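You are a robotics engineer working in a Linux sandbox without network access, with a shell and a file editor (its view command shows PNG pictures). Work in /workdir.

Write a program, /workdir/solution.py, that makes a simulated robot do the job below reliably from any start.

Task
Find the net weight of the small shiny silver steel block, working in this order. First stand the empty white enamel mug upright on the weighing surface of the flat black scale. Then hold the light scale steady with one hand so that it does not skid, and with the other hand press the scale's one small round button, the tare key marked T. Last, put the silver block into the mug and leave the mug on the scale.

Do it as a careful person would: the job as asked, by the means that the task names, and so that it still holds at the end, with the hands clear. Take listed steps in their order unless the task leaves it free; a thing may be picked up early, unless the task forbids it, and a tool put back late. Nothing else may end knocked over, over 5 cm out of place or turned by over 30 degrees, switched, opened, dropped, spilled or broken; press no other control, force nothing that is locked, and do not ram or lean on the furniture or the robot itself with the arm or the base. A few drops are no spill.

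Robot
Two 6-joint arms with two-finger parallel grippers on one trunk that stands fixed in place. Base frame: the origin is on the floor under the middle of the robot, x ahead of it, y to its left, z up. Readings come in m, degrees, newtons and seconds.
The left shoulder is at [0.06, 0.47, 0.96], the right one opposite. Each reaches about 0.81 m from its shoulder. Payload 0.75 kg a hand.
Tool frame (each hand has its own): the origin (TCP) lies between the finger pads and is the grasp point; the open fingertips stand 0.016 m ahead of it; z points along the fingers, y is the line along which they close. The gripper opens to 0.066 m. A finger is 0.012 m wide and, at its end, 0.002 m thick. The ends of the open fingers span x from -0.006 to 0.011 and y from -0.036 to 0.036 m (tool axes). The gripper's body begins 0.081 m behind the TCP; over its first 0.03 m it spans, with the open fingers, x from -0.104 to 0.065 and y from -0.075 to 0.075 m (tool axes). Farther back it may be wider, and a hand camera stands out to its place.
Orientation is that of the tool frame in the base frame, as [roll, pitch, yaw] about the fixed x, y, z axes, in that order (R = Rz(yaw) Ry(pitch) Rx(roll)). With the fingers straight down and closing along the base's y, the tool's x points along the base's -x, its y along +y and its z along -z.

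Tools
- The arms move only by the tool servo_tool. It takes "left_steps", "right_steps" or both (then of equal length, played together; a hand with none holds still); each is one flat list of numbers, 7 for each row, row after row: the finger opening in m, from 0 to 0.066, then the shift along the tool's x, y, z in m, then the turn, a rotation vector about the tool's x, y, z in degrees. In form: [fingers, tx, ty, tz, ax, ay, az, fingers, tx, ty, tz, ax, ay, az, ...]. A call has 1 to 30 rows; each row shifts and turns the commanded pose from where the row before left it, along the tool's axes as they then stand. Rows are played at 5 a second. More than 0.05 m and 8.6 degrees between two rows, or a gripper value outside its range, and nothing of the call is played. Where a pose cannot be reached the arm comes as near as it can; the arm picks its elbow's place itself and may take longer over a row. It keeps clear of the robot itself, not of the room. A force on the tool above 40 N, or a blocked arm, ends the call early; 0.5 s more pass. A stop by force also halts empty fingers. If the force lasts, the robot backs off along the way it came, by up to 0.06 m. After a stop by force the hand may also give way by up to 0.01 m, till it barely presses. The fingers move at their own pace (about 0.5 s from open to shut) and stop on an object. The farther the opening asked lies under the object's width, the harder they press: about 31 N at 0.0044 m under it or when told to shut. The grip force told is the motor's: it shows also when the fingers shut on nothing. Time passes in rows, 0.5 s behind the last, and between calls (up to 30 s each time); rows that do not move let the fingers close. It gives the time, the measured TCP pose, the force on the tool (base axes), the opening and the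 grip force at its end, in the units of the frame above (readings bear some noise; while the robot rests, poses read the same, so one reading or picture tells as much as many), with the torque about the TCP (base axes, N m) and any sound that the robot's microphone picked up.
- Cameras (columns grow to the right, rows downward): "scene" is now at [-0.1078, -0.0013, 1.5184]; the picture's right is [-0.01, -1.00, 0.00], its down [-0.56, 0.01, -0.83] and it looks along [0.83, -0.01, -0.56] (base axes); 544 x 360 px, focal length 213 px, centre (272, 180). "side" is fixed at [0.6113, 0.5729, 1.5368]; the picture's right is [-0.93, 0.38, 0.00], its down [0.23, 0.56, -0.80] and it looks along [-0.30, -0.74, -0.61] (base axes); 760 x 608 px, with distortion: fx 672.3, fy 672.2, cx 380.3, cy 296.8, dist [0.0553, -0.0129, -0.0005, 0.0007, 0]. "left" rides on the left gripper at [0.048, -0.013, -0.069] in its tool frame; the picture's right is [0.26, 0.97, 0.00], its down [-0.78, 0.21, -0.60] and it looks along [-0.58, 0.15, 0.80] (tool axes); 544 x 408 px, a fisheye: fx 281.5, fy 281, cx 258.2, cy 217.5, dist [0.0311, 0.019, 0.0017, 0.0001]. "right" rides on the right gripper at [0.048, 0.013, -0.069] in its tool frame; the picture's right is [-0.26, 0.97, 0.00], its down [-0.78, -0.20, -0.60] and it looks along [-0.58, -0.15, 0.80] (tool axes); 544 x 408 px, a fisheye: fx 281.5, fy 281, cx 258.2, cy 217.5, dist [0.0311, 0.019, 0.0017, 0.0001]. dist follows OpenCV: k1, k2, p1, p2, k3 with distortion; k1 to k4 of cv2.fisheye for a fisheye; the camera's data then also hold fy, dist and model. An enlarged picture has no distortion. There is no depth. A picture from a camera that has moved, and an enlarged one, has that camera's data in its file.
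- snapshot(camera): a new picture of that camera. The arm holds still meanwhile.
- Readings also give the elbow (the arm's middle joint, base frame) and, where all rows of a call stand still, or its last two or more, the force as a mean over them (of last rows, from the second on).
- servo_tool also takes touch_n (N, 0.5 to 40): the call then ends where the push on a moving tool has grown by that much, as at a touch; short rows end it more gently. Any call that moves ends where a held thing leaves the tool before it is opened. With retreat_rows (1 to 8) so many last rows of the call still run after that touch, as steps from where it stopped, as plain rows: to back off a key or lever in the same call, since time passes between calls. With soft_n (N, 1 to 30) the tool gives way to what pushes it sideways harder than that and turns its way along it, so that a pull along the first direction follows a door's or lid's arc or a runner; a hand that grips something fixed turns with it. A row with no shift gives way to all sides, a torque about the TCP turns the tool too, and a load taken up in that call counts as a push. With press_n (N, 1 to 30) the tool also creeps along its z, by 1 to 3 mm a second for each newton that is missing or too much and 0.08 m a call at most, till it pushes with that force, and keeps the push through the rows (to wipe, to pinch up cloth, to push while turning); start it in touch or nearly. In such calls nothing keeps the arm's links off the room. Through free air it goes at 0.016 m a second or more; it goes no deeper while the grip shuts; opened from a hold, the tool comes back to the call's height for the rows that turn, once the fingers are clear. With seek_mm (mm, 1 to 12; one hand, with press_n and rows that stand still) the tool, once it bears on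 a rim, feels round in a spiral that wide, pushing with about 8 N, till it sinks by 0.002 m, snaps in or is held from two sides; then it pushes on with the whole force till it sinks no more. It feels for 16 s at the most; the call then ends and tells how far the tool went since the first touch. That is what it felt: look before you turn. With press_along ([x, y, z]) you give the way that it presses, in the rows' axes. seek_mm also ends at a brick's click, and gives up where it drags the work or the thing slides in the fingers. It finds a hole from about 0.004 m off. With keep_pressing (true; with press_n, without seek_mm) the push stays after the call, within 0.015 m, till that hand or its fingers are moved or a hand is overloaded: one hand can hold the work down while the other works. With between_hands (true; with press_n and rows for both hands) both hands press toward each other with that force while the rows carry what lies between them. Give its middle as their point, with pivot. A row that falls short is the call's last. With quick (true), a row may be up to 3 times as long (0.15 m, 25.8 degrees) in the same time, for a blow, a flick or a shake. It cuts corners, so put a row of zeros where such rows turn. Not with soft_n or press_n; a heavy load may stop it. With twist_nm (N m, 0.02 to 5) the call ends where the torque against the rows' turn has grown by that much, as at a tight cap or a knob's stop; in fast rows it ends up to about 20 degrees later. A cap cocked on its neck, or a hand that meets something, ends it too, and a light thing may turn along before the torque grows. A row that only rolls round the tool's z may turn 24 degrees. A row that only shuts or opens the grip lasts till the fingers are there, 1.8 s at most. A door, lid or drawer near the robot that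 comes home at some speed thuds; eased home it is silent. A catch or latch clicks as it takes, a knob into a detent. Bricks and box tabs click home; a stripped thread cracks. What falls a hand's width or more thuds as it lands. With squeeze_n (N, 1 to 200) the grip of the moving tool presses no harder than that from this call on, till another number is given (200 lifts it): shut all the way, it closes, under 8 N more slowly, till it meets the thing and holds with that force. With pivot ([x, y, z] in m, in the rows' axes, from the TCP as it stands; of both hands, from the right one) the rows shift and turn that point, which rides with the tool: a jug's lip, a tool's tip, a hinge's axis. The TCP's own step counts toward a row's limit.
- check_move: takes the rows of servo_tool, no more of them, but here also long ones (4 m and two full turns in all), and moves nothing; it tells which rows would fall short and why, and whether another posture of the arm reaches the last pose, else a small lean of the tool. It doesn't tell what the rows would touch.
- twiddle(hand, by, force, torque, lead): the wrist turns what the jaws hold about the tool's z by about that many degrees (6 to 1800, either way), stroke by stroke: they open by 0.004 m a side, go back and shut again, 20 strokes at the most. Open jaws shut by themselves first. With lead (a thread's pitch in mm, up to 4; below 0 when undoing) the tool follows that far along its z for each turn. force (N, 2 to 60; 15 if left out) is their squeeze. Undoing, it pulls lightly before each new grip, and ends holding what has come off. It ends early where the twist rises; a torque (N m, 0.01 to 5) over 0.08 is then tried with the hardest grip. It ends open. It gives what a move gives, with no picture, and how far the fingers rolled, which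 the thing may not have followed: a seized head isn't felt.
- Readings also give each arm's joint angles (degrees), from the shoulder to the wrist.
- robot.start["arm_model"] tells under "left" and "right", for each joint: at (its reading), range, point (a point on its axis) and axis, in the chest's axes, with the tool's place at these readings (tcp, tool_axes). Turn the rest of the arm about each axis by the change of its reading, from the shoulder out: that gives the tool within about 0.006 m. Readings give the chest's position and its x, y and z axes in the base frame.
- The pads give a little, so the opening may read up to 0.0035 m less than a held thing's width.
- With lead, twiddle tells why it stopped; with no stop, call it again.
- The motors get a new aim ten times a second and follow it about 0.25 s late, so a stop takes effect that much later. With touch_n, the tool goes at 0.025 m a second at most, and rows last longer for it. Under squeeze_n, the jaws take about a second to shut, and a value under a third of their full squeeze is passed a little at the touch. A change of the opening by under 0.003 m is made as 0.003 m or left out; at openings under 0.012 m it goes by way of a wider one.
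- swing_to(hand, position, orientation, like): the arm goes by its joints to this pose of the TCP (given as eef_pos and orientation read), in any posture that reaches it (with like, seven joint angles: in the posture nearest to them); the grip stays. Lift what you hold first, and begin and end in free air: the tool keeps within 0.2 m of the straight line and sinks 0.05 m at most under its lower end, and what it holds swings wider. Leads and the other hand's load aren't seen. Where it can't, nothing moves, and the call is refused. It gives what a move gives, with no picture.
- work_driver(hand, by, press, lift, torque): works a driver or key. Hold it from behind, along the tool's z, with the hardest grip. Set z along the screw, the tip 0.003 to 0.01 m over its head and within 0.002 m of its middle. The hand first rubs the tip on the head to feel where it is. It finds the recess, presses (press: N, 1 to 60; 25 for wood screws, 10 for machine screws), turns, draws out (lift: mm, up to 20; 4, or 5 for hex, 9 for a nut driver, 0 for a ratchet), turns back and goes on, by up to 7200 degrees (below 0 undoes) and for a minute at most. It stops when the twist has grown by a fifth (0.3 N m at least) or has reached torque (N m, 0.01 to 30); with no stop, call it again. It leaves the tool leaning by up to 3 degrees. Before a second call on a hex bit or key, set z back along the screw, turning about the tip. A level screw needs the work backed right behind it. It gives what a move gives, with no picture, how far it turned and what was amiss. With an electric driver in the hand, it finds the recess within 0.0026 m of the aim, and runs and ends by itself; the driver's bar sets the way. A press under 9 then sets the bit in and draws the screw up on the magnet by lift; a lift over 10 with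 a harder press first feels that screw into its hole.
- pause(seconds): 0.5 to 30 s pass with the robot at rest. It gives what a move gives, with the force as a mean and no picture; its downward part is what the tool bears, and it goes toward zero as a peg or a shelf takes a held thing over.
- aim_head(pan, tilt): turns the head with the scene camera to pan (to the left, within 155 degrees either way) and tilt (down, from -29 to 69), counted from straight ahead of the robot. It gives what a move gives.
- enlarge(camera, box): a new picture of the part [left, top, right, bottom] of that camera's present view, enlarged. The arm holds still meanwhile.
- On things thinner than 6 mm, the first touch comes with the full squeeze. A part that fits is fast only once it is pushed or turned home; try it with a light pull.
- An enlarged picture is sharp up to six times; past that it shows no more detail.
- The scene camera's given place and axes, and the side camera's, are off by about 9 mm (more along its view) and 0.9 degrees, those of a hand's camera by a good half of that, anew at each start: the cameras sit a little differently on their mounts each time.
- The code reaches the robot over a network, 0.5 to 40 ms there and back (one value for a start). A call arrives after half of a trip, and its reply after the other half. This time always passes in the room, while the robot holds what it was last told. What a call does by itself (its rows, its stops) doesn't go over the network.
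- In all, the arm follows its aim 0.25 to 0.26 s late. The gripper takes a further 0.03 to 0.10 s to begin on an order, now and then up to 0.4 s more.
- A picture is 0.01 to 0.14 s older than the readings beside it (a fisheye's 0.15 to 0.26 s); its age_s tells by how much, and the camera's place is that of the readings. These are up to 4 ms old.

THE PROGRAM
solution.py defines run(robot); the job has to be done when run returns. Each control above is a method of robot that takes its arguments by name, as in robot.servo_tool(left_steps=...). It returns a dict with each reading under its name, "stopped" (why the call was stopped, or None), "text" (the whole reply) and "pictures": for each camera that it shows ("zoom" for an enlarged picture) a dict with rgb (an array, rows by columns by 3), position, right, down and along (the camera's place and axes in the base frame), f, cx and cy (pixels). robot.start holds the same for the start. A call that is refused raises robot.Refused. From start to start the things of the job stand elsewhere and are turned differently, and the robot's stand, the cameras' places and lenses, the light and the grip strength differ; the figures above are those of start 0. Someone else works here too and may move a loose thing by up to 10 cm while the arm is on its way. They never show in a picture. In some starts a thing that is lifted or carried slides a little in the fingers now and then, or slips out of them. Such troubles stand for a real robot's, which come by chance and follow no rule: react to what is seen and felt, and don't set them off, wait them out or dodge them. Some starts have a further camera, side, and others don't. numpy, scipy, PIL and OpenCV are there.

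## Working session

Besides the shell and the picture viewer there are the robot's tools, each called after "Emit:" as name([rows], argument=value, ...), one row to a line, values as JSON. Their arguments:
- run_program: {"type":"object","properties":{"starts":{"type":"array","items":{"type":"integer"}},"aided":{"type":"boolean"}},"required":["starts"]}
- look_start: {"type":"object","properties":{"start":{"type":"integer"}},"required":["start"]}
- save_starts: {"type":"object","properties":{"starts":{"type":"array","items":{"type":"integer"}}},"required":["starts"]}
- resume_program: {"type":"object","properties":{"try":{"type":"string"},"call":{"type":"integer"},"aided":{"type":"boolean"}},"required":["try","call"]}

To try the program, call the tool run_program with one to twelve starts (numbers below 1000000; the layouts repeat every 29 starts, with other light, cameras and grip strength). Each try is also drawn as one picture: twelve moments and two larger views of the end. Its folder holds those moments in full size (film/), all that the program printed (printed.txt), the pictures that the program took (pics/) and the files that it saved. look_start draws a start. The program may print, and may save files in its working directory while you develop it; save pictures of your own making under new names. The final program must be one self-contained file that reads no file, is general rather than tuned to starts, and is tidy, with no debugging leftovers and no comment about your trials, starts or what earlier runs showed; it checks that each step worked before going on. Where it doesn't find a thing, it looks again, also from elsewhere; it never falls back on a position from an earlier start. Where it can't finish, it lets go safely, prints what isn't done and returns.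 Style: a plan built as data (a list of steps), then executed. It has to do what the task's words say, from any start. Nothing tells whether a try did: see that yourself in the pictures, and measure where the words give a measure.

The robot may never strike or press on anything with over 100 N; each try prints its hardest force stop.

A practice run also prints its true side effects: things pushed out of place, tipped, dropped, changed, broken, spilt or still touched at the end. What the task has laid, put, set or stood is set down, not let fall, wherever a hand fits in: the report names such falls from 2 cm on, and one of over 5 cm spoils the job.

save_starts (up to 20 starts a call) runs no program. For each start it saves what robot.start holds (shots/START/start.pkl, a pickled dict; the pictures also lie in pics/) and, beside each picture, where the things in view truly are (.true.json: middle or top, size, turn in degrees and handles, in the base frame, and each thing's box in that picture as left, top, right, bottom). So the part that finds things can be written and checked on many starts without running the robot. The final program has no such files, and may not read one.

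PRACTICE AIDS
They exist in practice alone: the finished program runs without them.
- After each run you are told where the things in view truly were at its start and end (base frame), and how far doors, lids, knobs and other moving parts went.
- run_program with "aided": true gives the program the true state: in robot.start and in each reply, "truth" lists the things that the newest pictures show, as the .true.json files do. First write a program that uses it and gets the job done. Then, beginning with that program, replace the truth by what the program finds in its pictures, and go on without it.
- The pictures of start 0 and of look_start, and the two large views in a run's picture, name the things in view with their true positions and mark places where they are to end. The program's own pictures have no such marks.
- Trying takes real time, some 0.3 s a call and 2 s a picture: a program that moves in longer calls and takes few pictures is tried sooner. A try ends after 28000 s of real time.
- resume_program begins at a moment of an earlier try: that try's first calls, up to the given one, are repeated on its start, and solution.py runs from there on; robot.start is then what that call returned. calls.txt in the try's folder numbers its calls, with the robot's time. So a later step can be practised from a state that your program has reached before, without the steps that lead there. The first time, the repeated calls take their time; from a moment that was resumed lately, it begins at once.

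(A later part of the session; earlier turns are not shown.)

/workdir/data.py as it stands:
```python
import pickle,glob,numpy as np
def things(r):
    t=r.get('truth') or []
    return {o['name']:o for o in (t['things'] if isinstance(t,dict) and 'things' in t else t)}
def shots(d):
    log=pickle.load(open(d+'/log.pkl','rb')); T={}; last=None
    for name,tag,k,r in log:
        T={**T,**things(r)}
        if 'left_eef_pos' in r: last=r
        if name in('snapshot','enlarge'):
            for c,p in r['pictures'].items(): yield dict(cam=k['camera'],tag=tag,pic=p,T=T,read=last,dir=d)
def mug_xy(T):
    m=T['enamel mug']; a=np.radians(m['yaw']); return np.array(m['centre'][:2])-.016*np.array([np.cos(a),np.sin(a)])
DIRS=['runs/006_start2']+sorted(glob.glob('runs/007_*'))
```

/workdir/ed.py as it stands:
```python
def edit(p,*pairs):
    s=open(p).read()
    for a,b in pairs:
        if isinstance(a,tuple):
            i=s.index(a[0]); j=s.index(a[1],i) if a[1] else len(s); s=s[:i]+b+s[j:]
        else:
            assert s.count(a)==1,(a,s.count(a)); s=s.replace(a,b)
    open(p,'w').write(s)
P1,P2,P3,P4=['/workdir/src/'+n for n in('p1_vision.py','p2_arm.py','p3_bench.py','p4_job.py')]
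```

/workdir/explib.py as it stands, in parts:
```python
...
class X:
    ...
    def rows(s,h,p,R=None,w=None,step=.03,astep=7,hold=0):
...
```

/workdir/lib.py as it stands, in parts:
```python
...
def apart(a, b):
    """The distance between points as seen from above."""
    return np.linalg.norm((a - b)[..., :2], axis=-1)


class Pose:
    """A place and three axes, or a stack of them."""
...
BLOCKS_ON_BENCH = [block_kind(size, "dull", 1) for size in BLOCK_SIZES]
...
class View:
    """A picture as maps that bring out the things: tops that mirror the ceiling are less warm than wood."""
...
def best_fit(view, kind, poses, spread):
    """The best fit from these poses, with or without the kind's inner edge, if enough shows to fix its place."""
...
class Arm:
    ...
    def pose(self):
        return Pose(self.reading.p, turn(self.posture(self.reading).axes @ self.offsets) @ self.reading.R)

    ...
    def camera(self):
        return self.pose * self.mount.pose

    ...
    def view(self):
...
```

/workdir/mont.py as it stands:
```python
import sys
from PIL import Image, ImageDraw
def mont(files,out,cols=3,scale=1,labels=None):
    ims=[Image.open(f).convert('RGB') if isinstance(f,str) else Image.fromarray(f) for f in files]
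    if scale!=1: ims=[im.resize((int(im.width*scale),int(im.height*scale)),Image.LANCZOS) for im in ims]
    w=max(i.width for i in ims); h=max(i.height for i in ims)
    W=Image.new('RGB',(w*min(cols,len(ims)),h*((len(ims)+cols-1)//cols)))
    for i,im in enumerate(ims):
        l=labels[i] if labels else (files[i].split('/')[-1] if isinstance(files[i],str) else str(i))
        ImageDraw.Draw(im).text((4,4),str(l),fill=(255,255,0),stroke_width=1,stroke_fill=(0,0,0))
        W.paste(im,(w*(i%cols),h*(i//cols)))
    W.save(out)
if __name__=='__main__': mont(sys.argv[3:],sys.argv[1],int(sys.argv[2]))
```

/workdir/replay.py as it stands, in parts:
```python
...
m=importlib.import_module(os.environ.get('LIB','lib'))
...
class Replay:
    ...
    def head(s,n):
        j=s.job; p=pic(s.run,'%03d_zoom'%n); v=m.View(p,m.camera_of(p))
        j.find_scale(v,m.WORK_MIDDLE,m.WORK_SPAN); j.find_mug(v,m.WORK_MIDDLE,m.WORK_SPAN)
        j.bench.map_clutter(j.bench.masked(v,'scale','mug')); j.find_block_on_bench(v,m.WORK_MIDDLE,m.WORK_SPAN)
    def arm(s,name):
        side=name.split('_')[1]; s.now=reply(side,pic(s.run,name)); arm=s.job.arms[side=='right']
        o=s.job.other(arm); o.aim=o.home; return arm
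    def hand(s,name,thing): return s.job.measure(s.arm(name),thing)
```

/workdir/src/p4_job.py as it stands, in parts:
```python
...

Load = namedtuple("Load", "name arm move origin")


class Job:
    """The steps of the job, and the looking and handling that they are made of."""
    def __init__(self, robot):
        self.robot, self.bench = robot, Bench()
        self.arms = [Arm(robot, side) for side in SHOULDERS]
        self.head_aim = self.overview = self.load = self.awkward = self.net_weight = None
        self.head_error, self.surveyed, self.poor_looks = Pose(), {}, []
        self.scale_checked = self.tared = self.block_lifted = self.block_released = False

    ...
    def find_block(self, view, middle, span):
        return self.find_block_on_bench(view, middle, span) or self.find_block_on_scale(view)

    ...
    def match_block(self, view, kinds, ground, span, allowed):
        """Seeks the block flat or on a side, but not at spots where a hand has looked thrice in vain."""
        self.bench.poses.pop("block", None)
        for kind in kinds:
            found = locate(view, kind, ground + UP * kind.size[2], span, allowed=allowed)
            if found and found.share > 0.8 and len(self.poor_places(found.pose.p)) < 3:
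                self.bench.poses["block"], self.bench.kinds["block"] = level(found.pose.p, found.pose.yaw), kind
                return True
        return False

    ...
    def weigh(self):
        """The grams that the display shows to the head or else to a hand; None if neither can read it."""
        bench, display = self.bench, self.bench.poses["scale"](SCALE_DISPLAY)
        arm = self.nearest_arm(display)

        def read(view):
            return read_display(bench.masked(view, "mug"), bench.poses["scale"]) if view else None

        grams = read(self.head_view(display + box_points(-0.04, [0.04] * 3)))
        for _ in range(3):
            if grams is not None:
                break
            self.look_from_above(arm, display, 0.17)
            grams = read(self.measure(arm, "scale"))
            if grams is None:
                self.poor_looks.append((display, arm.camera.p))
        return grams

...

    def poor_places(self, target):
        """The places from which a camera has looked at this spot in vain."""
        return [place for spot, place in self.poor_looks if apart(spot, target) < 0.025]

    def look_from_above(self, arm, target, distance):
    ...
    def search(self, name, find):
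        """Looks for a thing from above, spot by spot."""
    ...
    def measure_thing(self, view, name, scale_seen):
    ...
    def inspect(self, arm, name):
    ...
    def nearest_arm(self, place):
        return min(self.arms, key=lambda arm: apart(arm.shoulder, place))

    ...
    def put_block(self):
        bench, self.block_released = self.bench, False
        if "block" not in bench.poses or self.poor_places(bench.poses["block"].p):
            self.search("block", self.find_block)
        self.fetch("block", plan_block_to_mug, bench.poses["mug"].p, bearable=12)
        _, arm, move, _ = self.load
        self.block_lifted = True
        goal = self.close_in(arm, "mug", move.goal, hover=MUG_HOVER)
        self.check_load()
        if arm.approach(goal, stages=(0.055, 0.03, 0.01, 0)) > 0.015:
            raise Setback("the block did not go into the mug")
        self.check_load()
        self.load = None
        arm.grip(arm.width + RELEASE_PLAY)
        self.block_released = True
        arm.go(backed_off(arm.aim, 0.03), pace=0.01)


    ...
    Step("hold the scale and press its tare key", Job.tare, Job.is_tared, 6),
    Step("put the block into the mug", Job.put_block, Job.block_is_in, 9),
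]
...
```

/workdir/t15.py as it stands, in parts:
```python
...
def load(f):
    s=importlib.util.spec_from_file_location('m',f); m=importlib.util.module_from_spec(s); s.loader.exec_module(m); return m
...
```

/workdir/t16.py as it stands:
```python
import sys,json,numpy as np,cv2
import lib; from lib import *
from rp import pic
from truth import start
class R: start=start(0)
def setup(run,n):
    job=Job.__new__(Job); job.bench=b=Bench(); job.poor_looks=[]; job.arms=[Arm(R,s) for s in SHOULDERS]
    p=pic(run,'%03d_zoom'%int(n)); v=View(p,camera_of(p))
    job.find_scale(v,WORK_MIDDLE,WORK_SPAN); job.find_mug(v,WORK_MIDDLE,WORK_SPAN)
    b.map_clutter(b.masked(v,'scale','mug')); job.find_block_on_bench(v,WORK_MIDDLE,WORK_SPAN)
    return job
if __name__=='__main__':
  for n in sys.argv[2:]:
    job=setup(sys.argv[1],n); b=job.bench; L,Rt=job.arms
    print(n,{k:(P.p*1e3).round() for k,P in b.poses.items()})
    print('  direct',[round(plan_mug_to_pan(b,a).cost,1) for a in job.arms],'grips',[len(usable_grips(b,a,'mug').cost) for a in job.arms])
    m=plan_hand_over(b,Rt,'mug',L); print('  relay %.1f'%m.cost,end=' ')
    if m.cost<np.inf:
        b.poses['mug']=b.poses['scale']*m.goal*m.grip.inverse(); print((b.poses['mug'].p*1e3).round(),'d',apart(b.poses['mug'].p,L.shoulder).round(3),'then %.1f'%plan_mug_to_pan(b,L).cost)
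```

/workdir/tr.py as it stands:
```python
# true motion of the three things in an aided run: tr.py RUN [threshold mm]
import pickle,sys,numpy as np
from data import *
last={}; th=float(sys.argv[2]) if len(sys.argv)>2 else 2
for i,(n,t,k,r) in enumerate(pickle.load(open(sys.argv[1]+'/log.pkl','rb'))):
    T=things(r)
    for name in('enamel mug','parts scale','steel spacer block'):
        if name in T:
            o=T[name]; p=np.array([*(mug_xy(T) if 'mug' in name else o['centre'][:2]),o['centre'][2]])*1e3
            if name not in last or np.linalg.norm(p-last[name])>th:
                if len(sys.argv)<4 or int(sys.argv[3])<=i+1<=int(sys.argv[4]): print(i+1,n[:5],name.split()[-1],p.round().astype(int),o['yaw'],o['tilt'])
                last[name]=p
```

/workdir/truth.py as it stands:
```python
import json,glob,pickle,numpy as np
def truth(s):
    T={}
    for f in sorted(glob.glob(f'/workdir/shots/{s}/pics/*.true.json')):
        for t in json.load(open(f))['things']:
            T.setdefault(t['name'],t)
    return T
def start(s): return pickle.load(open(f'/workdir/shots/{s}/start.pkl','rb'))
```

```bash
cd /workdir; cat rb.py | head -40; du -sh runs | cut -f1; df -h /workdir | tail -1
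```

```text
# rebuild a Job at the first survey of a run from its log
import sys,pickle,numpy as np; from lib import *; import truth as TR
np.set_printoptions(precision=2,suppress=True,linewidth=170)
class Replay:
    class Refused(Exception): pass
    def __init__(s,run):
        s.log=[e for e in pickle.load(open(run+'/log.pkl','rb')) if e[0]!='locate']; s.i=0
        s.start=TR.start(int(run.split('start')[1])%29)
    def __getattr__(s,n):
        def g(**k):
            e=s.log[s.i]; s.i+=1; assert e[0]==n,(e[0],n); return e[3]
        return g
def first(run):
    j=Job(Replay(run)); j.survey(); return j
if __name__=='__main__':
    j=first(sys.argv[1]); b=j.bench; L,R=j.arms
    for a in j.arms:
        g=usable_grips(b,a,'mug'); print(a.side,len(g.cost),np.sort(g.cost)[:5],'direct',plan_mug_to_pan(b,a).cost)
    print('relay',plan_hand_over(b,R,'mug',L).cost)
    for row in range(5,50,1): print('%.2f'%GRID[row,0,0,0],''.join('#' if b.to_clutter[row,c,0]==0 else '.' if b.to_bare_edge[row,c,0]>.043 else ',' if b.to_bare_edge[row,c,0]>0 else ' ' for c in range(100,20,-1))) if row%2 else 0
5.1G
/dev/vda        252G  7.8G   74G  10% /
```

```bash
cd /workdir; cat > t24.py <<'E'
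import pickle,glob,os,numpy as np,cv2
import lib; from lib import *
cases=[]
for d in sorted(glob.glob('runs/0[2-4][0-9]_*')):
    if not os.path.exists(d+'/log.pkl'): continue
    pic=None
    for n,t,k,r in pickle.load(open(d+'/log.pkl','rb')):
        if n in('snapshot','enlarge'): pic=next(iter(r['pictures'].values()))
        elif n=='locate' and t=='block' and 'clear' in k and pic is not None and abs(k['size'][2]-.015)<1e-4 and k['poses'] and k['poses'][0][0][2]<.927:
            cases.append((d,pic,k))
print(len(cases)); pickle.dump(cases,open('/tmp/blockcases.pkl','wb'))
E
python t24.py; cat > t25.py <<'E'
import pickle,numpy as np,cv2
import lib; from lib import *
K=BLOCKS_ON_BENCH[0]; rows=[]
VAR=[(0,243,20),(.15,243,20),(.25,243,20),(.2,233,30),(.3,233,30)]
for d,pic,k in pickle.load(open('/tmp/blockcases.pkl','rb')):
    v=View(pic,Pose(*k['camera'])); sh=v.maps['clear'].shape
    v.maps['clear']=np.unpackbits(k['clear'])[:sh[0]*sh[1]].reshape(sh).astype(np.float32)
    blue=cv2.GaussianBlur(pic['rgb'].astype(np.float32),(0,0),.8)[...,2]+8; base=v.maps['dull']; out=[]
    for g,a,w in VAR:
        v.maps['dull']=base-g*np.clip((blue-a)/w,0,1)
        out.append(best_fit(v,K,[Pose(*p) for p in k['poses']],k['spread']))
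    rows.append((d,pic.get('model')=='fisheye',out))
for hand in(0,1):
    R=[r for r in rows if r[1]==hand]; print('hand' if hand else 'head',len(R))
    for i,var in enumerate(VAR):
        both=[(r[2][0],r[2][i]) for r in R if r[2][0] and r[2][i]]
        dp=np.array([np.linalg.norm(a.pose.p-b.pose.p)*1e3 for a,b in both])
        print(var,'found',sum(bool(r[2][i]) for r in R),'lost',sum(bool(r[2][0] and not r[2][i]) for r in R),'share<.8',sum(bool(r[2][i] and r[2][i].share<.8) for r in R),'shift mm p95 %.2f max %.2f'%(np.percentile(dp,95),dp.max()))
E
python t25.py
```

```text
793Traceback (most recent call last):
  File "/workdir/t25.py", line 7, in <module>
    v.maps['clear']=np.unpackbits(k['clear'])[:sh[0]*sh[1]].reshape(sh).astype(np.float32)
                    ~~~~~~~~~~~~~~~~~~~~~~~~~~~~~~~~~~~~~~~~~~~~~~~^^^^
ValueError: cannot reshape array of size 195840 into shape (408,544)
```

```bash
cd /workdir; sed -i "s/    v.maps\['clear'\]=np.unpackbits/    if len(k['clear'])*8!=sh[0]*sh[1]: continue\n    v.maps['clear']=np.unpackbits/" t25.py; python t25.py; cat /tmp/v7.out
```

```text
head 570
(0, 243, 20) found 558 lost 0 share<.8 42 shift mm p95 0.00 max 0.00
(0.15, 243, 20) found 558 lost 0 share<.8 42 shift mm p95 0.75 max 2.63
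(0.25, 243, 20) found 558 lost 0 share<.8 42 shift mm p95 1.46 max 3.70
(0.2, 233, 30) found 558 lost 0 share<.8 41 shift mm p95 1.23 max 3.08
(0.3, 233, 30) found 558 lost 0 share<.8 42 shift mm p95 2.12 max 412.14
hand 222
(0, 243, 20) found 216 lost 0 share<.8 3 shift mm p95 0.00 max 0.00
(0.15, 243, 20) found 216 lost 0 share<.8 1 shift mm p95 6.91 max 10.05
(0.25, 243, 20) found 216 lost 0 share<.8 1 shift mm p95 9.11 max 11.30
(0.2, 233, 30) found 216 lost 0 share<.8 1 shift mm p95 7.18 max 9.98
(0.3, 233, 30) found 216 lost 0 share<.8 2 shift mm p95 9.25 max 10.46
```

```bash
cd /workdir; cat > t26.py <<'E'
from replay import *
r=Replay('runs/041_start1047'); j=r.job; ims=[]
for st in [5,98,('113_left','scale'),('138_left','scale'),('142_left','scale'),167,('174_left','scale'),('178_left','block'),184,('189_left','scale'),('193_left','block'),('198_left','block'),212,('217_left','scale'),('222_left','scale'),('227_left','block'),232,('238_left','S'),('242_left','scale'),('247_left','block'),('251_left','block'),257,('262_left','S'),('267_left','scale'),('271_left','block'),276,('282_left','S'),('286_left','scale'),('290_left','block'),('295_left','block')]:
    if isinstance(st,int): r.head(st); ok=''
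    elif st[1]=='S': ok=j.find_block(r.arm(st[0]).view(),np.array([.42,.1,.9]),(.16,.16))
    else: ok=bool(r.hand(*st))
    b=j.bench.poses
    if isinstance(st,int) or st[1]!='scale': print(st,ok,'block' in b and (b['block'].p*1e3,round(b['block'].yaw/m.DEG),j.bench.kinds['block'].size*1e3,len(j.poor_places(b['block'].p))))
E
python t26.py; python mont.py /tmp/m.png 3 runs/041_start1047/pics/{262,267,271}_left.png
```

```text
5  (array([350.8, -22.3, 915.7]), 15, array([40., 30., 15.]), 0)
98  (array([351.1, -22.4, 915.7]), 15, array([40., 30., 15.]), 0)
167  (array([350.7, -22.4, 915.7]), 15, array([40., 30., 15.]), 0)
('178_left', 'block') False (array([329.8,  -6.5, 919.1]), 15, array([40., 30., 15.]), 1)
184  (array([350.7, -22.4, 915.7]), 15, array([40., 30., 15.]), 0)
('193_left', 'block') True (array([326.1,  -9. , 919.3]), 15, array([40., 30., 15.]), 1)
('198_left', 'block') True (array([324. , -14.5, 919. ]), 15, array([40., 30., 15.]), 1)
212  (array([342.5, -11. , 915.7]), -11, array([40., 30., 15.]), 1)
('227_left', 'block') False (array([321.1,   4.2, 919. ]), -11, array([40., 30., 15.]), 2)
232  (array([341.8, -11. , 915.7]), 167, array([40., 30., 15.]), 1)
('238_left', 'S') True (array([319.4,   4.1, 915.7]), 168, array([40., 30., 15.]), 2)
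('247_left', 'block') True (array([320.1,   3. , 919. ]), 160, array([40., 30., 15.]), 2)
('251_left', 'block') False (array([320.1,   3. , 919. ]), 160, array([40., 30., 15.]), 3)
257  (array([342.3, -10.9, 915.7]), -11, array([40., 30., 15.]), 1)
('262_left', 'S') False FalseTraceback (most recent call last):
  File "/workdir/t26.py", line 6, in <module>
    else: ok=bool(r.hand(*st))
                  ~~~~~~^^^^^
  File "/workdir/replay.py", line 26, in hand
    def hand(s,name,thing): return s.job.measure(s.arm(name),thing)
                                   ~~~~~~~~~~~~~^^^^^^^^^^^^^^^^^^^
  File "/workdir/lib.py", line 1264, in measure
    if scale_seen if name == "scale" else self.measure_thing(view, name, scale_seen):
                                          ~~~~~~~~~~~~~~~~~~^^^^^^^^^^^^^^^^^^^^^^^^
  File "/workdir/lib.py", line 1271, in measure_thing
    known, kind, rise = bench.poses[name], bench.kinds[name], 0.004
                        ~~~~~~~~~~~^^^^^^
KeyError: 'block'
```

```bash
cd /workdir; python - <<'E'
from ed import *
edit(P4, ('''        self.head_error, self.surveyed, self.poor_looks = Pose(), {}, []
''','''        self.head_error, self.surveyed, self.looks = Pose(), {}, []
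'''),
('''Load = namedtuple("Load", "name arm move origin")
''','''Load = namedtuple("Load", "name arm move origin")
# A hand's look; its spot counts from the scale, as the cameras disagree about where things are.
Look = namedtuple("Look", "spot camera seen")
'''),
('''        """Seeks the block flat or on a side, but not at spots where a hand has looked thrice in vain."""
''','''        """Seeks the block flat or on a side."""
'''),
('''found.share > 0.8 and len(self.poor_places(found.pose.p)) < 3:''','''found.share > 0.8 and not self.is_phantom(found.pose.p):'''),
('''                self.poor_looks.append((display, arm.camera.p))
''','''                self.note_look(arm, display, False)
'''),
('''    def poor_places(self, target):
        """The places from which a camera has looked at this spot in vain."""
        return [place for spot, place in self.poor_looks if apart(spot, target) < 0.025]
''','''    def note_look(self, arm, target, seen):
        self.looks.append(Look(target - self.bench.poses["scale"].p, arm.camera.p, seen))

    def looks_at(self, target):
        return [look for look in self.looks if apart(self.bench.poses["scale"].p + look.spot, target) < 0.025]

    def poor_places(self, target):
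        """The places from which a camera has looked at this spot in vain."""
        return [look.camera for look in self.looks_at(target) if not look.seen]

    def is_phantom(self, target):
        """A hand has looked at this spot thrice, and never seen anything there."""
        return len(self.looks_at(target)) == len(self.poor_places(target)) >= 3
'''),
('''        if scale_seen if name == "scale" else self.measure_thing(view, name, scale_seen):
            return view
        self.poor_looks.append((self.bench.poses[name].p, arm.camera.p))
        return None
''','''        seen = scale_seen if name == "scale" else self.measure_thing(view, name, scale_seen)
        self.note_look(arm, self.bench.poses[name].p, seen)
        return view if seen else None
'''),
('Job.block_is_in, 9)','Job.block_is_in, 12)'))
E
./mk dev; sed -i 's/job.poor_looks=\[\]/job.looks=[]/' t16.py rp.py; python t26.py; ls runs/041_start1036/pics/*.png | xargs -n1 basename | sed 's/.png//' | tr '\n' ' '; sed -n 85,135p runs/041_start1036/calls.txt | awk '{printf "%s:%s:%s ",$1,$2,substr($4,1,3)}'
```

```text
1608 lib.py
5  (array([350.8, -22.3, 915.7]), 15, array([40., 30., 15.]), 0)
98  (array([351.1, -22.4, 915.7]), 15, array([40., 30., 15.]), 0)
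167  (array([350.7, -22.4, 915.7]), 15, array([40., 30., 15.]), 0)
('178_left', 'block') False (array([329.8,  -6.5, 919.1]), 15, array([40., 30., 15.]), 1)
184  (array([350.7, -22.4, 915.7]), 15, array([40., 30., 15.]), 1)
('193_left', 'block') True (array([326.1,  -9. , 919.3]), 15, array([40., 30., 15.]), 1)
('198_left', 'block') True (array([324. , -14.5, 919. ]), 15, array([40., 30., 15.]), 1)
212  (array([342.5, -11. , 915.7]), -11, array([40., 30., 15.]), 1)
('227_left', 'block') False (array([321.1,   4.2, 919. ]), -11, array([40., 30., 15.]), 2)
232  (array([341.8, -11. , 915.7]), 167, array([40., 30., 15.]), 2)
('238_left', 'S') True (array([319.4,   4.1, 915.7]), 168, array([40., 30., 15.]), 0)
('247_left', 'block') True (array([320.1,   3. , 919. ]), 160, array([40., 30., 15.]), 2)
('251_left', 'block') False (array([320.1,   3. , 919. ]), 160, array([40., 30., 15.]), 3)
257  (array([342.3, -10.9, 915.7]), -11, array([40., 30., 15.]), 3)
('262_left', 'S') True (array([319.3,   4.2, 915.5]), 168, array([40., 30., 15.]), 0)
('271_left', 'block') True (array([320.9,   2.9, 918.2]), 160, array([40., 30., 15.]), 3)
276  (array([341.8, -11. , 915.7]), -11, array([40., 30., 15.]), 3)
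('282_left', 'S') True (array([319. ,   3.9, 915.7]), 168, array([40., 30., 15.]), 0)
('290_left', 'block') True (array([316.3,   0.6, 918.2]), 168, array([40., 30., 15.]), 3)
('295_left', 'block') False (array([316.3,   0.6, 918.2]), 168, array([40., 30., 15.]), 4)
000_left 000_right 000_scene 000_side 005_scene 006_zoom 011_right 016_right 021_right 033_zoom 050_left 055_left 060_left 073_zoom 088_zoom 093_right 099_left 109_right 110_zoom 143_zoom 148_right 154_left 163_right 164_zoom 181_left 182_zoom 185_left 186_zoom 208_zoom 209_zoom 213_left 219_zoom 224_left 228_left 233_left 234_zoom 244_left 257_zoom 258_zoom 263_left 85:120.8:swi 86:124.9:ser 87:125.8:ser 88:126.9:pau 89:126.9:sna 90:127.1:enl 91:128.7:ser 92:130.8:ser 93:131.9:ser 94:133.1:ser 95:134.0:ser 96:134.9:ser 97:135.8:ser 98:136.8:ser 99:137.9:ser 100:139.1:ser 101:140.2:ser 102:141.3:ser 103:142.4:ser 104:143.6:ser 105:144.7:ser 106:145.8:ser 107:147.0:ser 108:148.1:ser 109:149.2:ser 110:150.4:ser 111:151.5:ser 112:152.6:ser 113:153.8:ser 114:154.9:ser 115:156.6:ser 116:157.8:ser 117:161.5:ser 118:162.2:swi 119:162.3:enl 120:166.8:ser 121:167.8:ser 122:168.8:pau 123:168.8:sna 124:170.8:swi 125:175.2:ser 126:176.2:ser 127:177.2:pau 128:177.2:sna 129:179.4:ser 130:180.2:ser 131:184.0:ser 132:184.8:swi 133:188.9:ser 134:189.8:ser 135:190.8:pau 
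```

```bash
cd /workdir; python - <<'E'
from ed import *
edit(P4, ('''            self.search("block", self.find_block)
''','''            self.inspect(self.nearest_arm(bench.poses["scale"].p), "scale")
            self.search("block", self.find_block)
'''))
E
./mk dev; P=runs/041_start1036/pics; python mont.py /tmp/m.png 2 $P/109_right.png $P/163_right.png $P/110_zoom.png $P/164_zoom.png; ls runs/041_start1036; ls runs/041_start1036/film; cat /tmp/v7.out
```

```text
1609 lib.py
calls.txt
film
film.png
pics
printed.txt
solution.py
00_0s.png
01_11s.png
02_38s.png
03_59s.png
04_82s.png
05_98s.png
06_127s.png
07_149s.png
08_189s.png
09_222s.png
10_277s.png
11_318s.png
```

View /tmp/m.png

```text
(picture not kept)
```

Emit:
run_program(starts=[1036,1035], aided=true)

```text
start 1036: the program ran to its end; ended at 558 s after 391 calls; force stops 0; side effects: none; picture: runs/042_start1036/film.png
truly, at the start (base frame, m): enamel mug middle [0.345, -0.133, 0.94], turned 134.0 degrees; parts scale pan top [0.498, 0.136, 0.918], turned 73.0 degrees; parts scale middle [0.515, 0.131, 0.909], turned 73.0 degrees; parts scale tare button middle [0.613, 0.158, 0.919], slid to -0.0 (shut 0.0, open 0.002); steel spacer block middle [0.32, 0.136, 0.907], turned -60.0 degrees; finishing rag middle [0.533, 0.314, 0.902], its own corners [[0.613, 0.278, 0.901], [0.609, 0.278, 0.903], [0.46, 0.281, 0.901], [0.457, 0.284, 0.901]], 55% lying open; dial gauge plunger middle [0.55, -0.34, 1.054], slid to -0.0 (shut 0.0, open 0.03); powder coated bracket middle [0.34, 0.5, 0.917], turned 100.0 degrees; tinned lug on a board middle [0.4, -0.42, 0.911], turned -90.0 degrees; paint shaker switch middle [0.654, 0.06, 0.929], turned to -0.0 degrees (shut 0.0, open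 50.0); tape drawer middle [0.476, 0.252, 0.765], slid to 0.0 (shut 0.0, open 0.328); dial gauge stand middle [0.563, -0.34, 0.995], turned -90.0 degrees; soldering iron lead middle [0.624, -0.194, 0.906]
truly, at the end (base frame, m): enamel mug middle [0.481, 0.139, 0.958], turned 123.0 degrees; parts scale pan top [0.498, 0.136, 0.918], turned 73.0 degrees; parts scale middle [0.515, 0.131, 0.909], turned 73.0 degrees; parts scale tare button middle [0.613, 0.158, 0.919], slid to -0.0 (shut 0.0, open 0.002); steel spacer block middle [0.497, 0.12, 0.929], turned -40.0 degrees; powder coated bracket middle [0.34, 0.5, 0.917], turned 100.0 degrees; tinned lug on a board middle [0.4, -0.42, 0.911], turned -90.0 degrees; gummed carburetor middle [0.42, 0.6, 0.926], turned 105.0 degrees; wire splice with sleeve middle [0.4, -0.6, 0.907], turned 100.0 degrees; dial gauge plunger middle [0.55, -0.34, 1.054], slid to -0.0 (shut 0.0, open 0.03); solder spool middle [0.5, -0.453, 0.914], turned -90.0 degrees; dial gauge stand middle [0.563, -0.34, 0.995], turned -90.0 degrees; finishing rag middle [0.533, 0.314, 0.902], its own corners [[0.613, 0.278, 0.901], [0.609, 0.278, 0.903], [0.46, 0.281, 0.901], [0.457, 0.284, 0.901]], 55% lying open
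truly, parts that move: parts scale tare button slides from 0 (shut) to 2 (open) mm: -0 at the start, -0 to 2 on the way, -0 at the end; dial gauge plunger slides from 0 (shut) to 30 (open) mm: -0 at the start, -0 to -0 on the way, -0 at the end; paint shaker switch turns from 0 (shut) to 50 (open) degrees: -0 at the start, -0 to -0 on the way, -0 at the end; tape drawer slides from 0 (shut) to 328 (open) mm: 0 at the start, 0 to 0 on the way, 0 at the end; paint shaker cradle turns from -40 (shut) to 40 (open) degrees: -40 at the start, -40 to -40 on the way, -40 at the end; screwdriver drawer slides from 0 (shut) to 328 (open) mm: -0 at the start, -0 to -0 on the way, -0 at the end; soldering station dial turns from 0 (shut) to 200 (open) degrees: 0 at the start, 0 to 0 on the way, 0 at the end; ultrasonic cleaner switch turns from 0 (shut) to 50 (open) degrees: -0 at the start, -0 to -0 on the way, -0 at the end
Trying to hold the scale and press its tare key: the right hand found nothing to press on
Trying to put the block into the mug: the block did not go into the mug
Done; the display shows a net weight of 140 g.

start 1035: the program ran to its end; ended at 216 s after 157 calls; force stops 0; side effects: none; picture: runs/042_start1035/film.png
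truly, at the start (base frame, m): enamel mug middle [0.348, -0.019, 0.94], turned -170.0 degrees; parts scale pan top [0.503, 0.217, 0.918], turned 11.0 degrees; parts scale middle [0.506, 0.199, 0.909], turned 11.0 degrees; hydraulic shop press middle [-2.18, -0.47, 0.765], turned 90.0 degrees; parts scale tare button middle [0.577, 0.125, 0.919], slid to -0.0 (shut 0.0, open 0.002); steel spacer block middle [0.344, 0.098, 0.907], turned 107.0 degrees; wire splice with sleeve middle [0.4, -0.55, 0.907], turned 100.0 degrees; tinned lug on a board middle [0.4, -0.37, 0.911], turned -90.0 degrees; dial gauge plunger middle [0.55, -0.29, 1.054], slid to -0.0 (shut 0.0, open 0.03); solder spool middle [0.5, -0.403, 0.914], turned -90.0 degrees; dial gauge stand middle [0.563, -0.29, 0.995], turned -90.0 degrees; tapper spindle middle [0.46, -0.81, 1.06], slid to 0.0 (shut 0.0, open 0.012); finishing rag middle [0.533, 0.364, 0.902], its own corners [[0.613, 0.328, 0.901], [0.609, 0.328, 0.903], [0.46, 0.331, 0.901], [0.457, 0.334, 0.901]], 55% lying open; paint shaker switch middle [0.654, 0.11, 0.929], turned to -0.0 degrees (shut 0.0, open 50.0); tapper crank middle [0.46, -0.869, 1.151], turned to 0.0 degrees (shut 0.0, open 4320.0); powder coated bracket middle [0.34, 0.55, 0.917], turned 100.0 degrees
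truly, at the end (base frame, m): enamel mug middle [0.48, 0.234, 0.958], turned 164.0 degrees; parts scale pan top [0.503, 0.217, 0.918], turned 11.0 degrees; parts scale middle [0.506, 0.199, 0.909], turned 11.0 degrees; hydraulic shop press middle [-2.18, -0.47, 0.765], turned 90.0 degrees; parts scale tare button middle [0.577, 0.125, 0.919], slid to -0.0 (shut 0.0, open 0.002); steel spacer block middle [0.485, 0.239, 0.929], turned 142.0 degrees; powder coated bracket middle [0.34, 0.55, 0.917], turned 100.0 degrees; wire splice with sleeve middle [0.4, -0.55, 0.907], turned 100.0 degrees; tinned lug on a board middle [0.4, -0.37, 0.911], turned -90.0 degrees; gummed carburetor middle [0.42, 0.65, 0.926], turned 105.0 degrees; solder spool middle [0.5, -0.403, 0.914], turned -90.0 degrees; dial gauge plunger middle [0.55, -0.29, 1.054], slid to -0.0 (shut 0.0, open 0.03); finishing rag middle [0.533, 0.364, 0.902], its own corners [[0.613, 0.328, 0.901], [0.609, 0.328, 0.903], [0.46, 0.331, 0.901], [0.457, 0.334, 0.901]], 55% lying open; tapper spindle middle [0.46, -0.81, 1.06], slid to 0.0 (shut 0.0, open 0.012); dial gauge stand middle [0.563, -0.29, 0.995], turned -90.0 degrees
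truly, parts that move: parts scale tare button slides from 0 (shut) to 2 (open) mm: -0 at the start, -0 to 1.8 on the way, -0 at the end; dial gauge plunger slides from 0 (shut) to 30 (open) mm: -0 at the start, -0 to -0 on the way, -0 at the end; tapper spindle slides from 0 (shut) to 12 (open) mm: 0 at the start, 0 to 0 on the way, 0 at the end; paint shaker switch turns from 0 (shut) to 50 (open) degrees: -0 at the start, -0 to -0 on the way, -0 at the end; tapper crank turns from 0 (shut) to 4320 (open) degrees: 0 at the start, 0 to 0 on the way, 0 at the end; ultrasonic cleaner switch turns from 0 (shut) to 50 (open) degrees: -0 at the start, -0 to -0 on the way, -0 at the end; tape drawer slides from 0 (shut) to 328 (open) mm: 0 at the start, 0 to 0 on the way, 0 at the end; paint shaker cradle turns from -40 (shut) to 40 (open) degrees: -40 at the start, -40 to -40 on the way, -40 at the end
Done; the display shows a net weight of 140 g.
```

```bash
cd /workdir; cat /tmp/v7.out; ./nv runs/042_start1036 | grep -vE 'plan Move|READ place' | cut -c1-135 | sed -n 12,90p
```

```text
464
10 scale by [ 9. 77.] push0.1 lm0.9(t22) !tare !tare !tare !tare !tare FAIL-tare
10 scale by [-29.  51.] push0.1 lm1.0(t30) !tare !tare !tare !tare !tare FAIL-tare
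15 block by [-45. -69.] rm13.6(t30) !place rm14.7(t37) !place rm15.8(t37) !place rm14.6(t37) !place !place FAIL-mug
18  rm4.5(t0) lm3.3(t37) T6 !place rb1.1(t37) lb5.9(t39)
18 block by [ 9. 52.] rm4.7(t21) lm2.7(t37) T6 !place rb1.4(t50) lb5.8(t39)
18 mug by [-19. -78.] rm4.6(t0) lm2.9(t37) T6 !place rb1.1(t37) lb6.4(t39)
18 scale by [ -9. -59.] rm1.9(t37) T6 !place lb0.5(t24) rb6.3(t24)
22 mug by [-73. -12.] !place rm3.8(t12) lm1.6(t37) T4 lb5.0(t24)
23 block by [ 21. -47.] rm1.6(t0) lm1.5(t29) T3 !place rb0.1(t24) lb4.6(t25)
28 scale by [ 34. -68.] lm0.7(t21) !tare !tare !tare !tare !tare FAIL-tare
 67 73.9 MEASURE l mug ok scale [ 1.6 0. -1.5] 0.1 mug [ 1. 1.2 -2.5] 2.0 block [ 1. -0.3 -0.5] -1.8
 68 75.5 grip l (0.044,) w 0.0441 0.1 
 73 80.8 grip l (0,) w 0.0042 31.7 
 87 93.8 grip l (0.0282,) w 0.0281 0.1 
 95 99.7 SURVEY scale [17.5 5.5 0. ] -0.1 mug [18.2 5.9 -0. ] -2.0 block [16.7 5.1 1. ] -1.7 end 4.8
100 106.2 MEASURE r scale ok scale [ 5.2 -9.8 -6.9] -0.6 mug [ 5.9 -9.3 -6.9] -2.0 block [ 4.4 -10.2 -5.9] -1.7
106 114.5 MEASURE l scale ok scale [ 1.4 -0.1 -1.1] -0.2 mug [ 2.2 0.3 -1.1] -2.0 block [ 0.7 -0.5 -0.1] -1.7
106 114.5 plan Tare 4.4 right False
115 128.1 MEASURE r scale ok scale [ 4.3 -5.5 -3.2] 0.3 mug [ 5.1 -5.1 -3.2] -2.0 block [ 3.5 -5.9 -2.2] -1.7
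119 129.8 grip r (0,) w 0.0 22.7 
139 153.5 SETBACK the right hand found nothing to press on
147 160.8 SURVEY scale [17.5 5.5 0. ] -0.1 mug [18.4 5.9 -0.1] -2.0 block [16.8 5.1 1. ] -1.7 end 8.9
152 167.4 MEASURE r scale ok scale [ 5.1 -9.5 -6.2] -0.3 mug [ 6. -9.1 -6.3] -2.0 block [ 4.4 -9.9 -5.2] -1.7
161 180.2 MEASURE l scale ok scale [ 1.6 -0. -1. ] -0.2 mug [ 2.5 0.4 -1.1] -2.0 block [ 0.9 -0.4 -0. ] -1.7
161 180.2 plan Tare 4.4 right False
170 193.8 MEASURE r scale ok scale [ 4.2 -6.4 -3. ] 0.1 mug [ 5.1 -6. -3.1] -2.0 block [ 3.5 -6.8 -2. ] -1.7
174 195.5 grip r (0,) w 0.0 24.3 
186 209.5 READ press r False miss [4.7 4.5 0.6] bear 10.9 F [2.5, 3.2, 10.5] scale [515. 131. 918.]
191 215.0 MEASURE l scale ok scale [ 1.9 0.4 -0.7] -0.4 mug [ 2.8 0.8 -0.8] -2.0 block [ 1.2 -0. 0.3] -1.7
200 218.0 MEASURE l scale ok scale [ 1.5 0.7 -0.2] -0.4 mug [ 2.4 1.1 -0.3] -2.0 block [0.8 0.3 0.8] -1.7
206 219.9 grip l (0,) w 0.0 25.0 
210 223.9 READ hold False w 0.0 bear 10.8 scale [515. 131. 918.]
213 227.4 !! servo_tool None : click
213 227.4 READ press l True miss [ 0.5 -0.5 -1.2] bear -4.2 F [8.5, -4.1, 7.7] scale [515. 131. 918.]
215 229.5 READ hold False w 0.0 bear 10.9 scale [515. 131. 918.]
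227 243.2 SURVEY scale [17.6 5.5 0. ] -0.1 mug [18.5 6. -0.2] -2.0 block [16.8 5.1 1. ] -1.7 end 13.8
233 249.5 MEASURE l scale ok scale [1.4 1.1 1.1] -0.4 mug [2.4 1.6 0.9] -2.0 block [0.7 0.7 2. ] -1.7
233 249.5 READ weigh 0 scale [515. 131. 918.]
241 255.7 SURVEY scale [17.5 5.5 0. ] -0.1 mug [18.3 5.9 -0.1] -2.0 block [16.7 5.1 1. ] -1.7 end 15.7
246 266.4 MEASURE l scale ok scale [ 2.1 -0.2 -1.2] -0.2 mug [ 2.9 0.2 -1.3] -2.0 block [ 1.3 -0.6 -0.3] -1.7
252 273.0 MEASURE l block ok scale [ 2.1 -0.2 -1.2] -0.2 mug [ 2.9 0.2 -1.3] -2.0 block [ 1.1 0.4 -1. ] -0.2
252 273.0 plan pick block 2.9 goal t15 grip t24
258 281.6 MEASURE l block ok scale [ 2.1 -0.2 -1.2] -0.2 mug [ 2.9 0.2 -1.3] -2.0 block [ 1.1 0.3 -0.1] -0.5
262 283.0 grip l ((0.057999999999999996),) w 0.0578 0.1 
268 289.4 grip l (0,) w 0.0293 31.8 
274 294.1 MEASURE l mug ok scale [ 2.1 -0.2 -1.2] -0.2 mug [ 0.3 0.6 -0.2] -2.0 block [-191.9 27.3 -168.1] -15.5
285 332.9 SETBACK the block did not go into the mug
288 339.7 grip l (0.0533,) w 0.0532 0.0 
296 346.4 SURVEY scale [17.7 5.5 0. ] -0.3 mug [18.5 5.4 -0.5] -5.0 block [17.3 4.8 1.2] -0.8 end 16.7
301 353.9 MEASURE l scale ok scale [ 1.7 -0.3 -1.7] -0.3 mug [ 2.4 -0.3 -2.2] -5.0 block [ 1.2 -1. -0.5] -0.8
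307 362.0 MEASURE l mug ok scale [ 1.7 -0.3 -1.7] -0.3 mug [ 1.7 0.4 -2.2] -5.0 block [ 1.2 -1. -0.5] -0.8
307 362.0 plan pick mug 1.8 goal t37 grip t37
313 366.1 MEASURE l mug ok scale [ 1.7 -0.3 -1.7] -0.3 mug [ 0.6 1.3 -1.3] -2.0 block [ 1.2 -1. -0.5] -0.8
314 367.6 grip l (0.044,) w 0.0441 0.1 
319 373.1 grip l (0,) w 0.0053 31.6 
333 385.6 grip l (0.0286,) w 0.0289 0.0 
341 391.7 SURVEY scale [17.6 5.5 0. ] -0.1 mug [17.6 5.8 0.3] -4.0 block [16.8 4.6 1.1] -0.6 end 17.8
346 398.2 MEASURE r scale ok scale [ 5.1 -9.6 -6.1] -0.3 mug [ 5.1 -9.3 -5.8] -4.0 block [ 4.3 -10.5 -4.9] -0.6
352 406.6 MEASURE l scale ok scale [ 1.6 -0.2 -1.5] -0.1 mug [ 1.6 0.1 -1.2] -4.0 block [ 0.9 -1.1 -0.4] -0.6
352 406.6 plan Tare 4.4 right False
361 420.0 MEASURE r scale ok scale [ 4.3 -6.2 -3. ] 0.2 mug [ 4.3 -5.9 -2.7] -4.0 block [ 3.5 -7.1 -1.8] -0.6
365 421.8 grip r (0,) w 0.0 25.1 
376 435.1 READ press r False miss [3.3 3.7 0.3] bear 10.0 F [5.7, 5.5, 11.6] scale [515. 131. 918.]
381 440.6 MEASURE l scale ok scale [ 1.2 0.6 -0.6] -0.3 mug [ 1.2 0.9 -0.3] -4.0 block [ 0.5 -0.3 0.6] -0.6
390 443.5 MEASURE l scale ok scale [ 1.3 1. -0.4] -0.4 mug [ 1.3 1.3 -0.1] -4.0 block [0.5 0.1 0.7] -0.6
396 445.3 grip l (0,) w 0.0 24.8 
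402 451.2 READ hold False w 0.0 bear 10.1 scale [515. 131. 918.]
405 454.6 !! servo_tool None : click
405 454.6 READ press l True miss [ 0.1 -0.1 -1.5] bear -3.9 F [8.0, -4.8, 10.1] scale [515. 131. 918.]
407 456.8 READ hold False w 0.0 bear 10.1 scale [515. 131. 918.]
419 470.7 SURVEY scale [17.6 5.5 0. ] -0.1 mug [17.7 5.8 0.3] -4.0 block [16.9 4.6 1.1] -0.7 end 22.3
425 476.9 MEASURE l scale ok scale [ 3.2 0.4 -1.3] -0.7 mug [ 3.3 0.7 -1. ] -4.0 block [ 2.5 -0.5 -0.1] -0.7
425 476.9 READ weigh 0 scale [515. 131. 918.]
433 483.0 SURVEY scale [17.6 5.5 0. ] -0.1 mug [17.6 5.8 0.3] -4.0 block [16.9 4.7 1.1] -0.7 end 24.1
439 489.3 MEASURE l scale ok scale [ 3.4 0.5 -1.5] -0.6 mug [ 3.4 0.8 -1.1] -4.0 block [ 2.7 -0.4 -0.4] -0.7
439 489.3 READ weigh 0 scale [515. 131. 918.]
444 500.5 MEASURE l scale ok scale [ 1.6 -0.2 -0.8] -0.1 mug [ 1.6 0. -0.4] -4.0 block [ 0.9 -1.1 0.4] -0.7
450 506.6 MEASURE l block ok scale [ 1.6 -0.2 -0.8] -0.1 mug [ 1.6 0. -0.4] -4.0 block [ 1.2 0.1 -0.8] 0.0
450 506.6 plan pick block 3.1 goal t15 grip t24
456 515.5 MEASURE l block ok scale [ 1.6 -0.2 -0.8] -0.1 mug [ 1.6 0. -0.4] -4.0 block [ 1.1 1. -1.6] -0.1
460 516.9 grip l ((0.057999999999999996),) w 0.0578 0.1 
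466 523.5 grip l (0,) w 0.0293 32.6 
472 528.2 MEASURE l mug ok scale [ 1.6 -0.2 -0.8] -0.1 mug [ 0.6 0.3 -1.4] -4.0 block [-157.9 8. -140.6] -18.1
481 538.0 grip l (0.0353,) w 0.0353 0.1 
492 545.3 SURVEY scale [17.6 5.5 0. ] -0.0 mug [18.1 6.5 0.2] -3.0 end 26.4
498 551.9 MEASURE l scale ok scale [ 3.1 1. -1.3] -0.7 mug [ 3.6 2.1 -1.2] -3.0
498 551.9 READ weigh 140 scale [515. 131. 918.]
```

```bash
cd /workdir; python tr.py runs/042_start1036 3 | tail -45; ps aux | grep -c "sim.py"; wc -l /tmp/v7[ab].txt
```

```text
76 servo mug [436  71 985] 129.0 2
77 servo mug [482 129 984] 143.0 2
81 servo mug [481 132 970] 143.0 2
82 servo mug [480 130 966] 143.0 2
83 servo mug [482 128 960] 143.0 2
85 servo mug [486 126 958] 143.0 1
269 servo block [ 304  159 1042] -60.0 2
270 servo block [ 513  110 1074] -45.0 44
275 servo block [ 449  199 1043] -35.0 40
276 servo block [ 260  144 1025] -53.0 10
277 servo mug [539  80 958] 101.0 0
277 servo block [514 139 996] -60.0 44
278 servo block [276 161 996] -47.0 2
279 servo mug [542  78 958] 99.0 0
279 servo block [513 136 990] -59.0 45
280 servo block [293 136 961] -47.0 8
281 servo mug [551  75 958] 90.0 0
281 servo block [522 129 979] -59.0 45
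282 servo block [270 171 979] -47.0 2
283 servo block [514 136 974] -59.0 45
284 servo block [301 122 951] -46.0 10
285 servo mug [555  72 958] 89.0 0
285 servo block [525 126 983] -59.0 45
286 servo block [ 354  172 1066] -60.0 7
287 servo block [332 131 911] -59.0 1
288 servo block [332 131 907] -59.0 0
319 servo mug [556  66 958] 82.0 1
320 servo mug [554  66 981] 83.0 3
321 servo mug [528  94 980] 101.0 3
322 servo mug [485 129 987] 126.0 3
326 servo mug [478 129 980] 126.0 2
327 servo mug [482 129 972] 126.0 2
328 servo mug [482 128 968] 126.0 3
329 servo mug [483 129 964] 126.0 2
330 servo mug [484 128 959] 126.0 2
332 servo mug [487 127 959] 125.0 2
467 servo block [ 477  135 1060] -41.0 10
468 servo block [ 491  125 1046] -40.0 9
473 servo block [ 493  122 1016] -40.0 10
474 servo block [495 120 998] -40.0 9
475 servo block [496 119 976] -40.0 9
476 servo block [497 117 967] -40.0 10
479 servo mug [490 124 958] 124.0 0
480 servo block [500 119 965] -40.0 9
481 servo block [497 120 929] -40.0 0
1
  232 /tmp/v7a.txt
  232 /tmp/v7b.txt
  464 total
```

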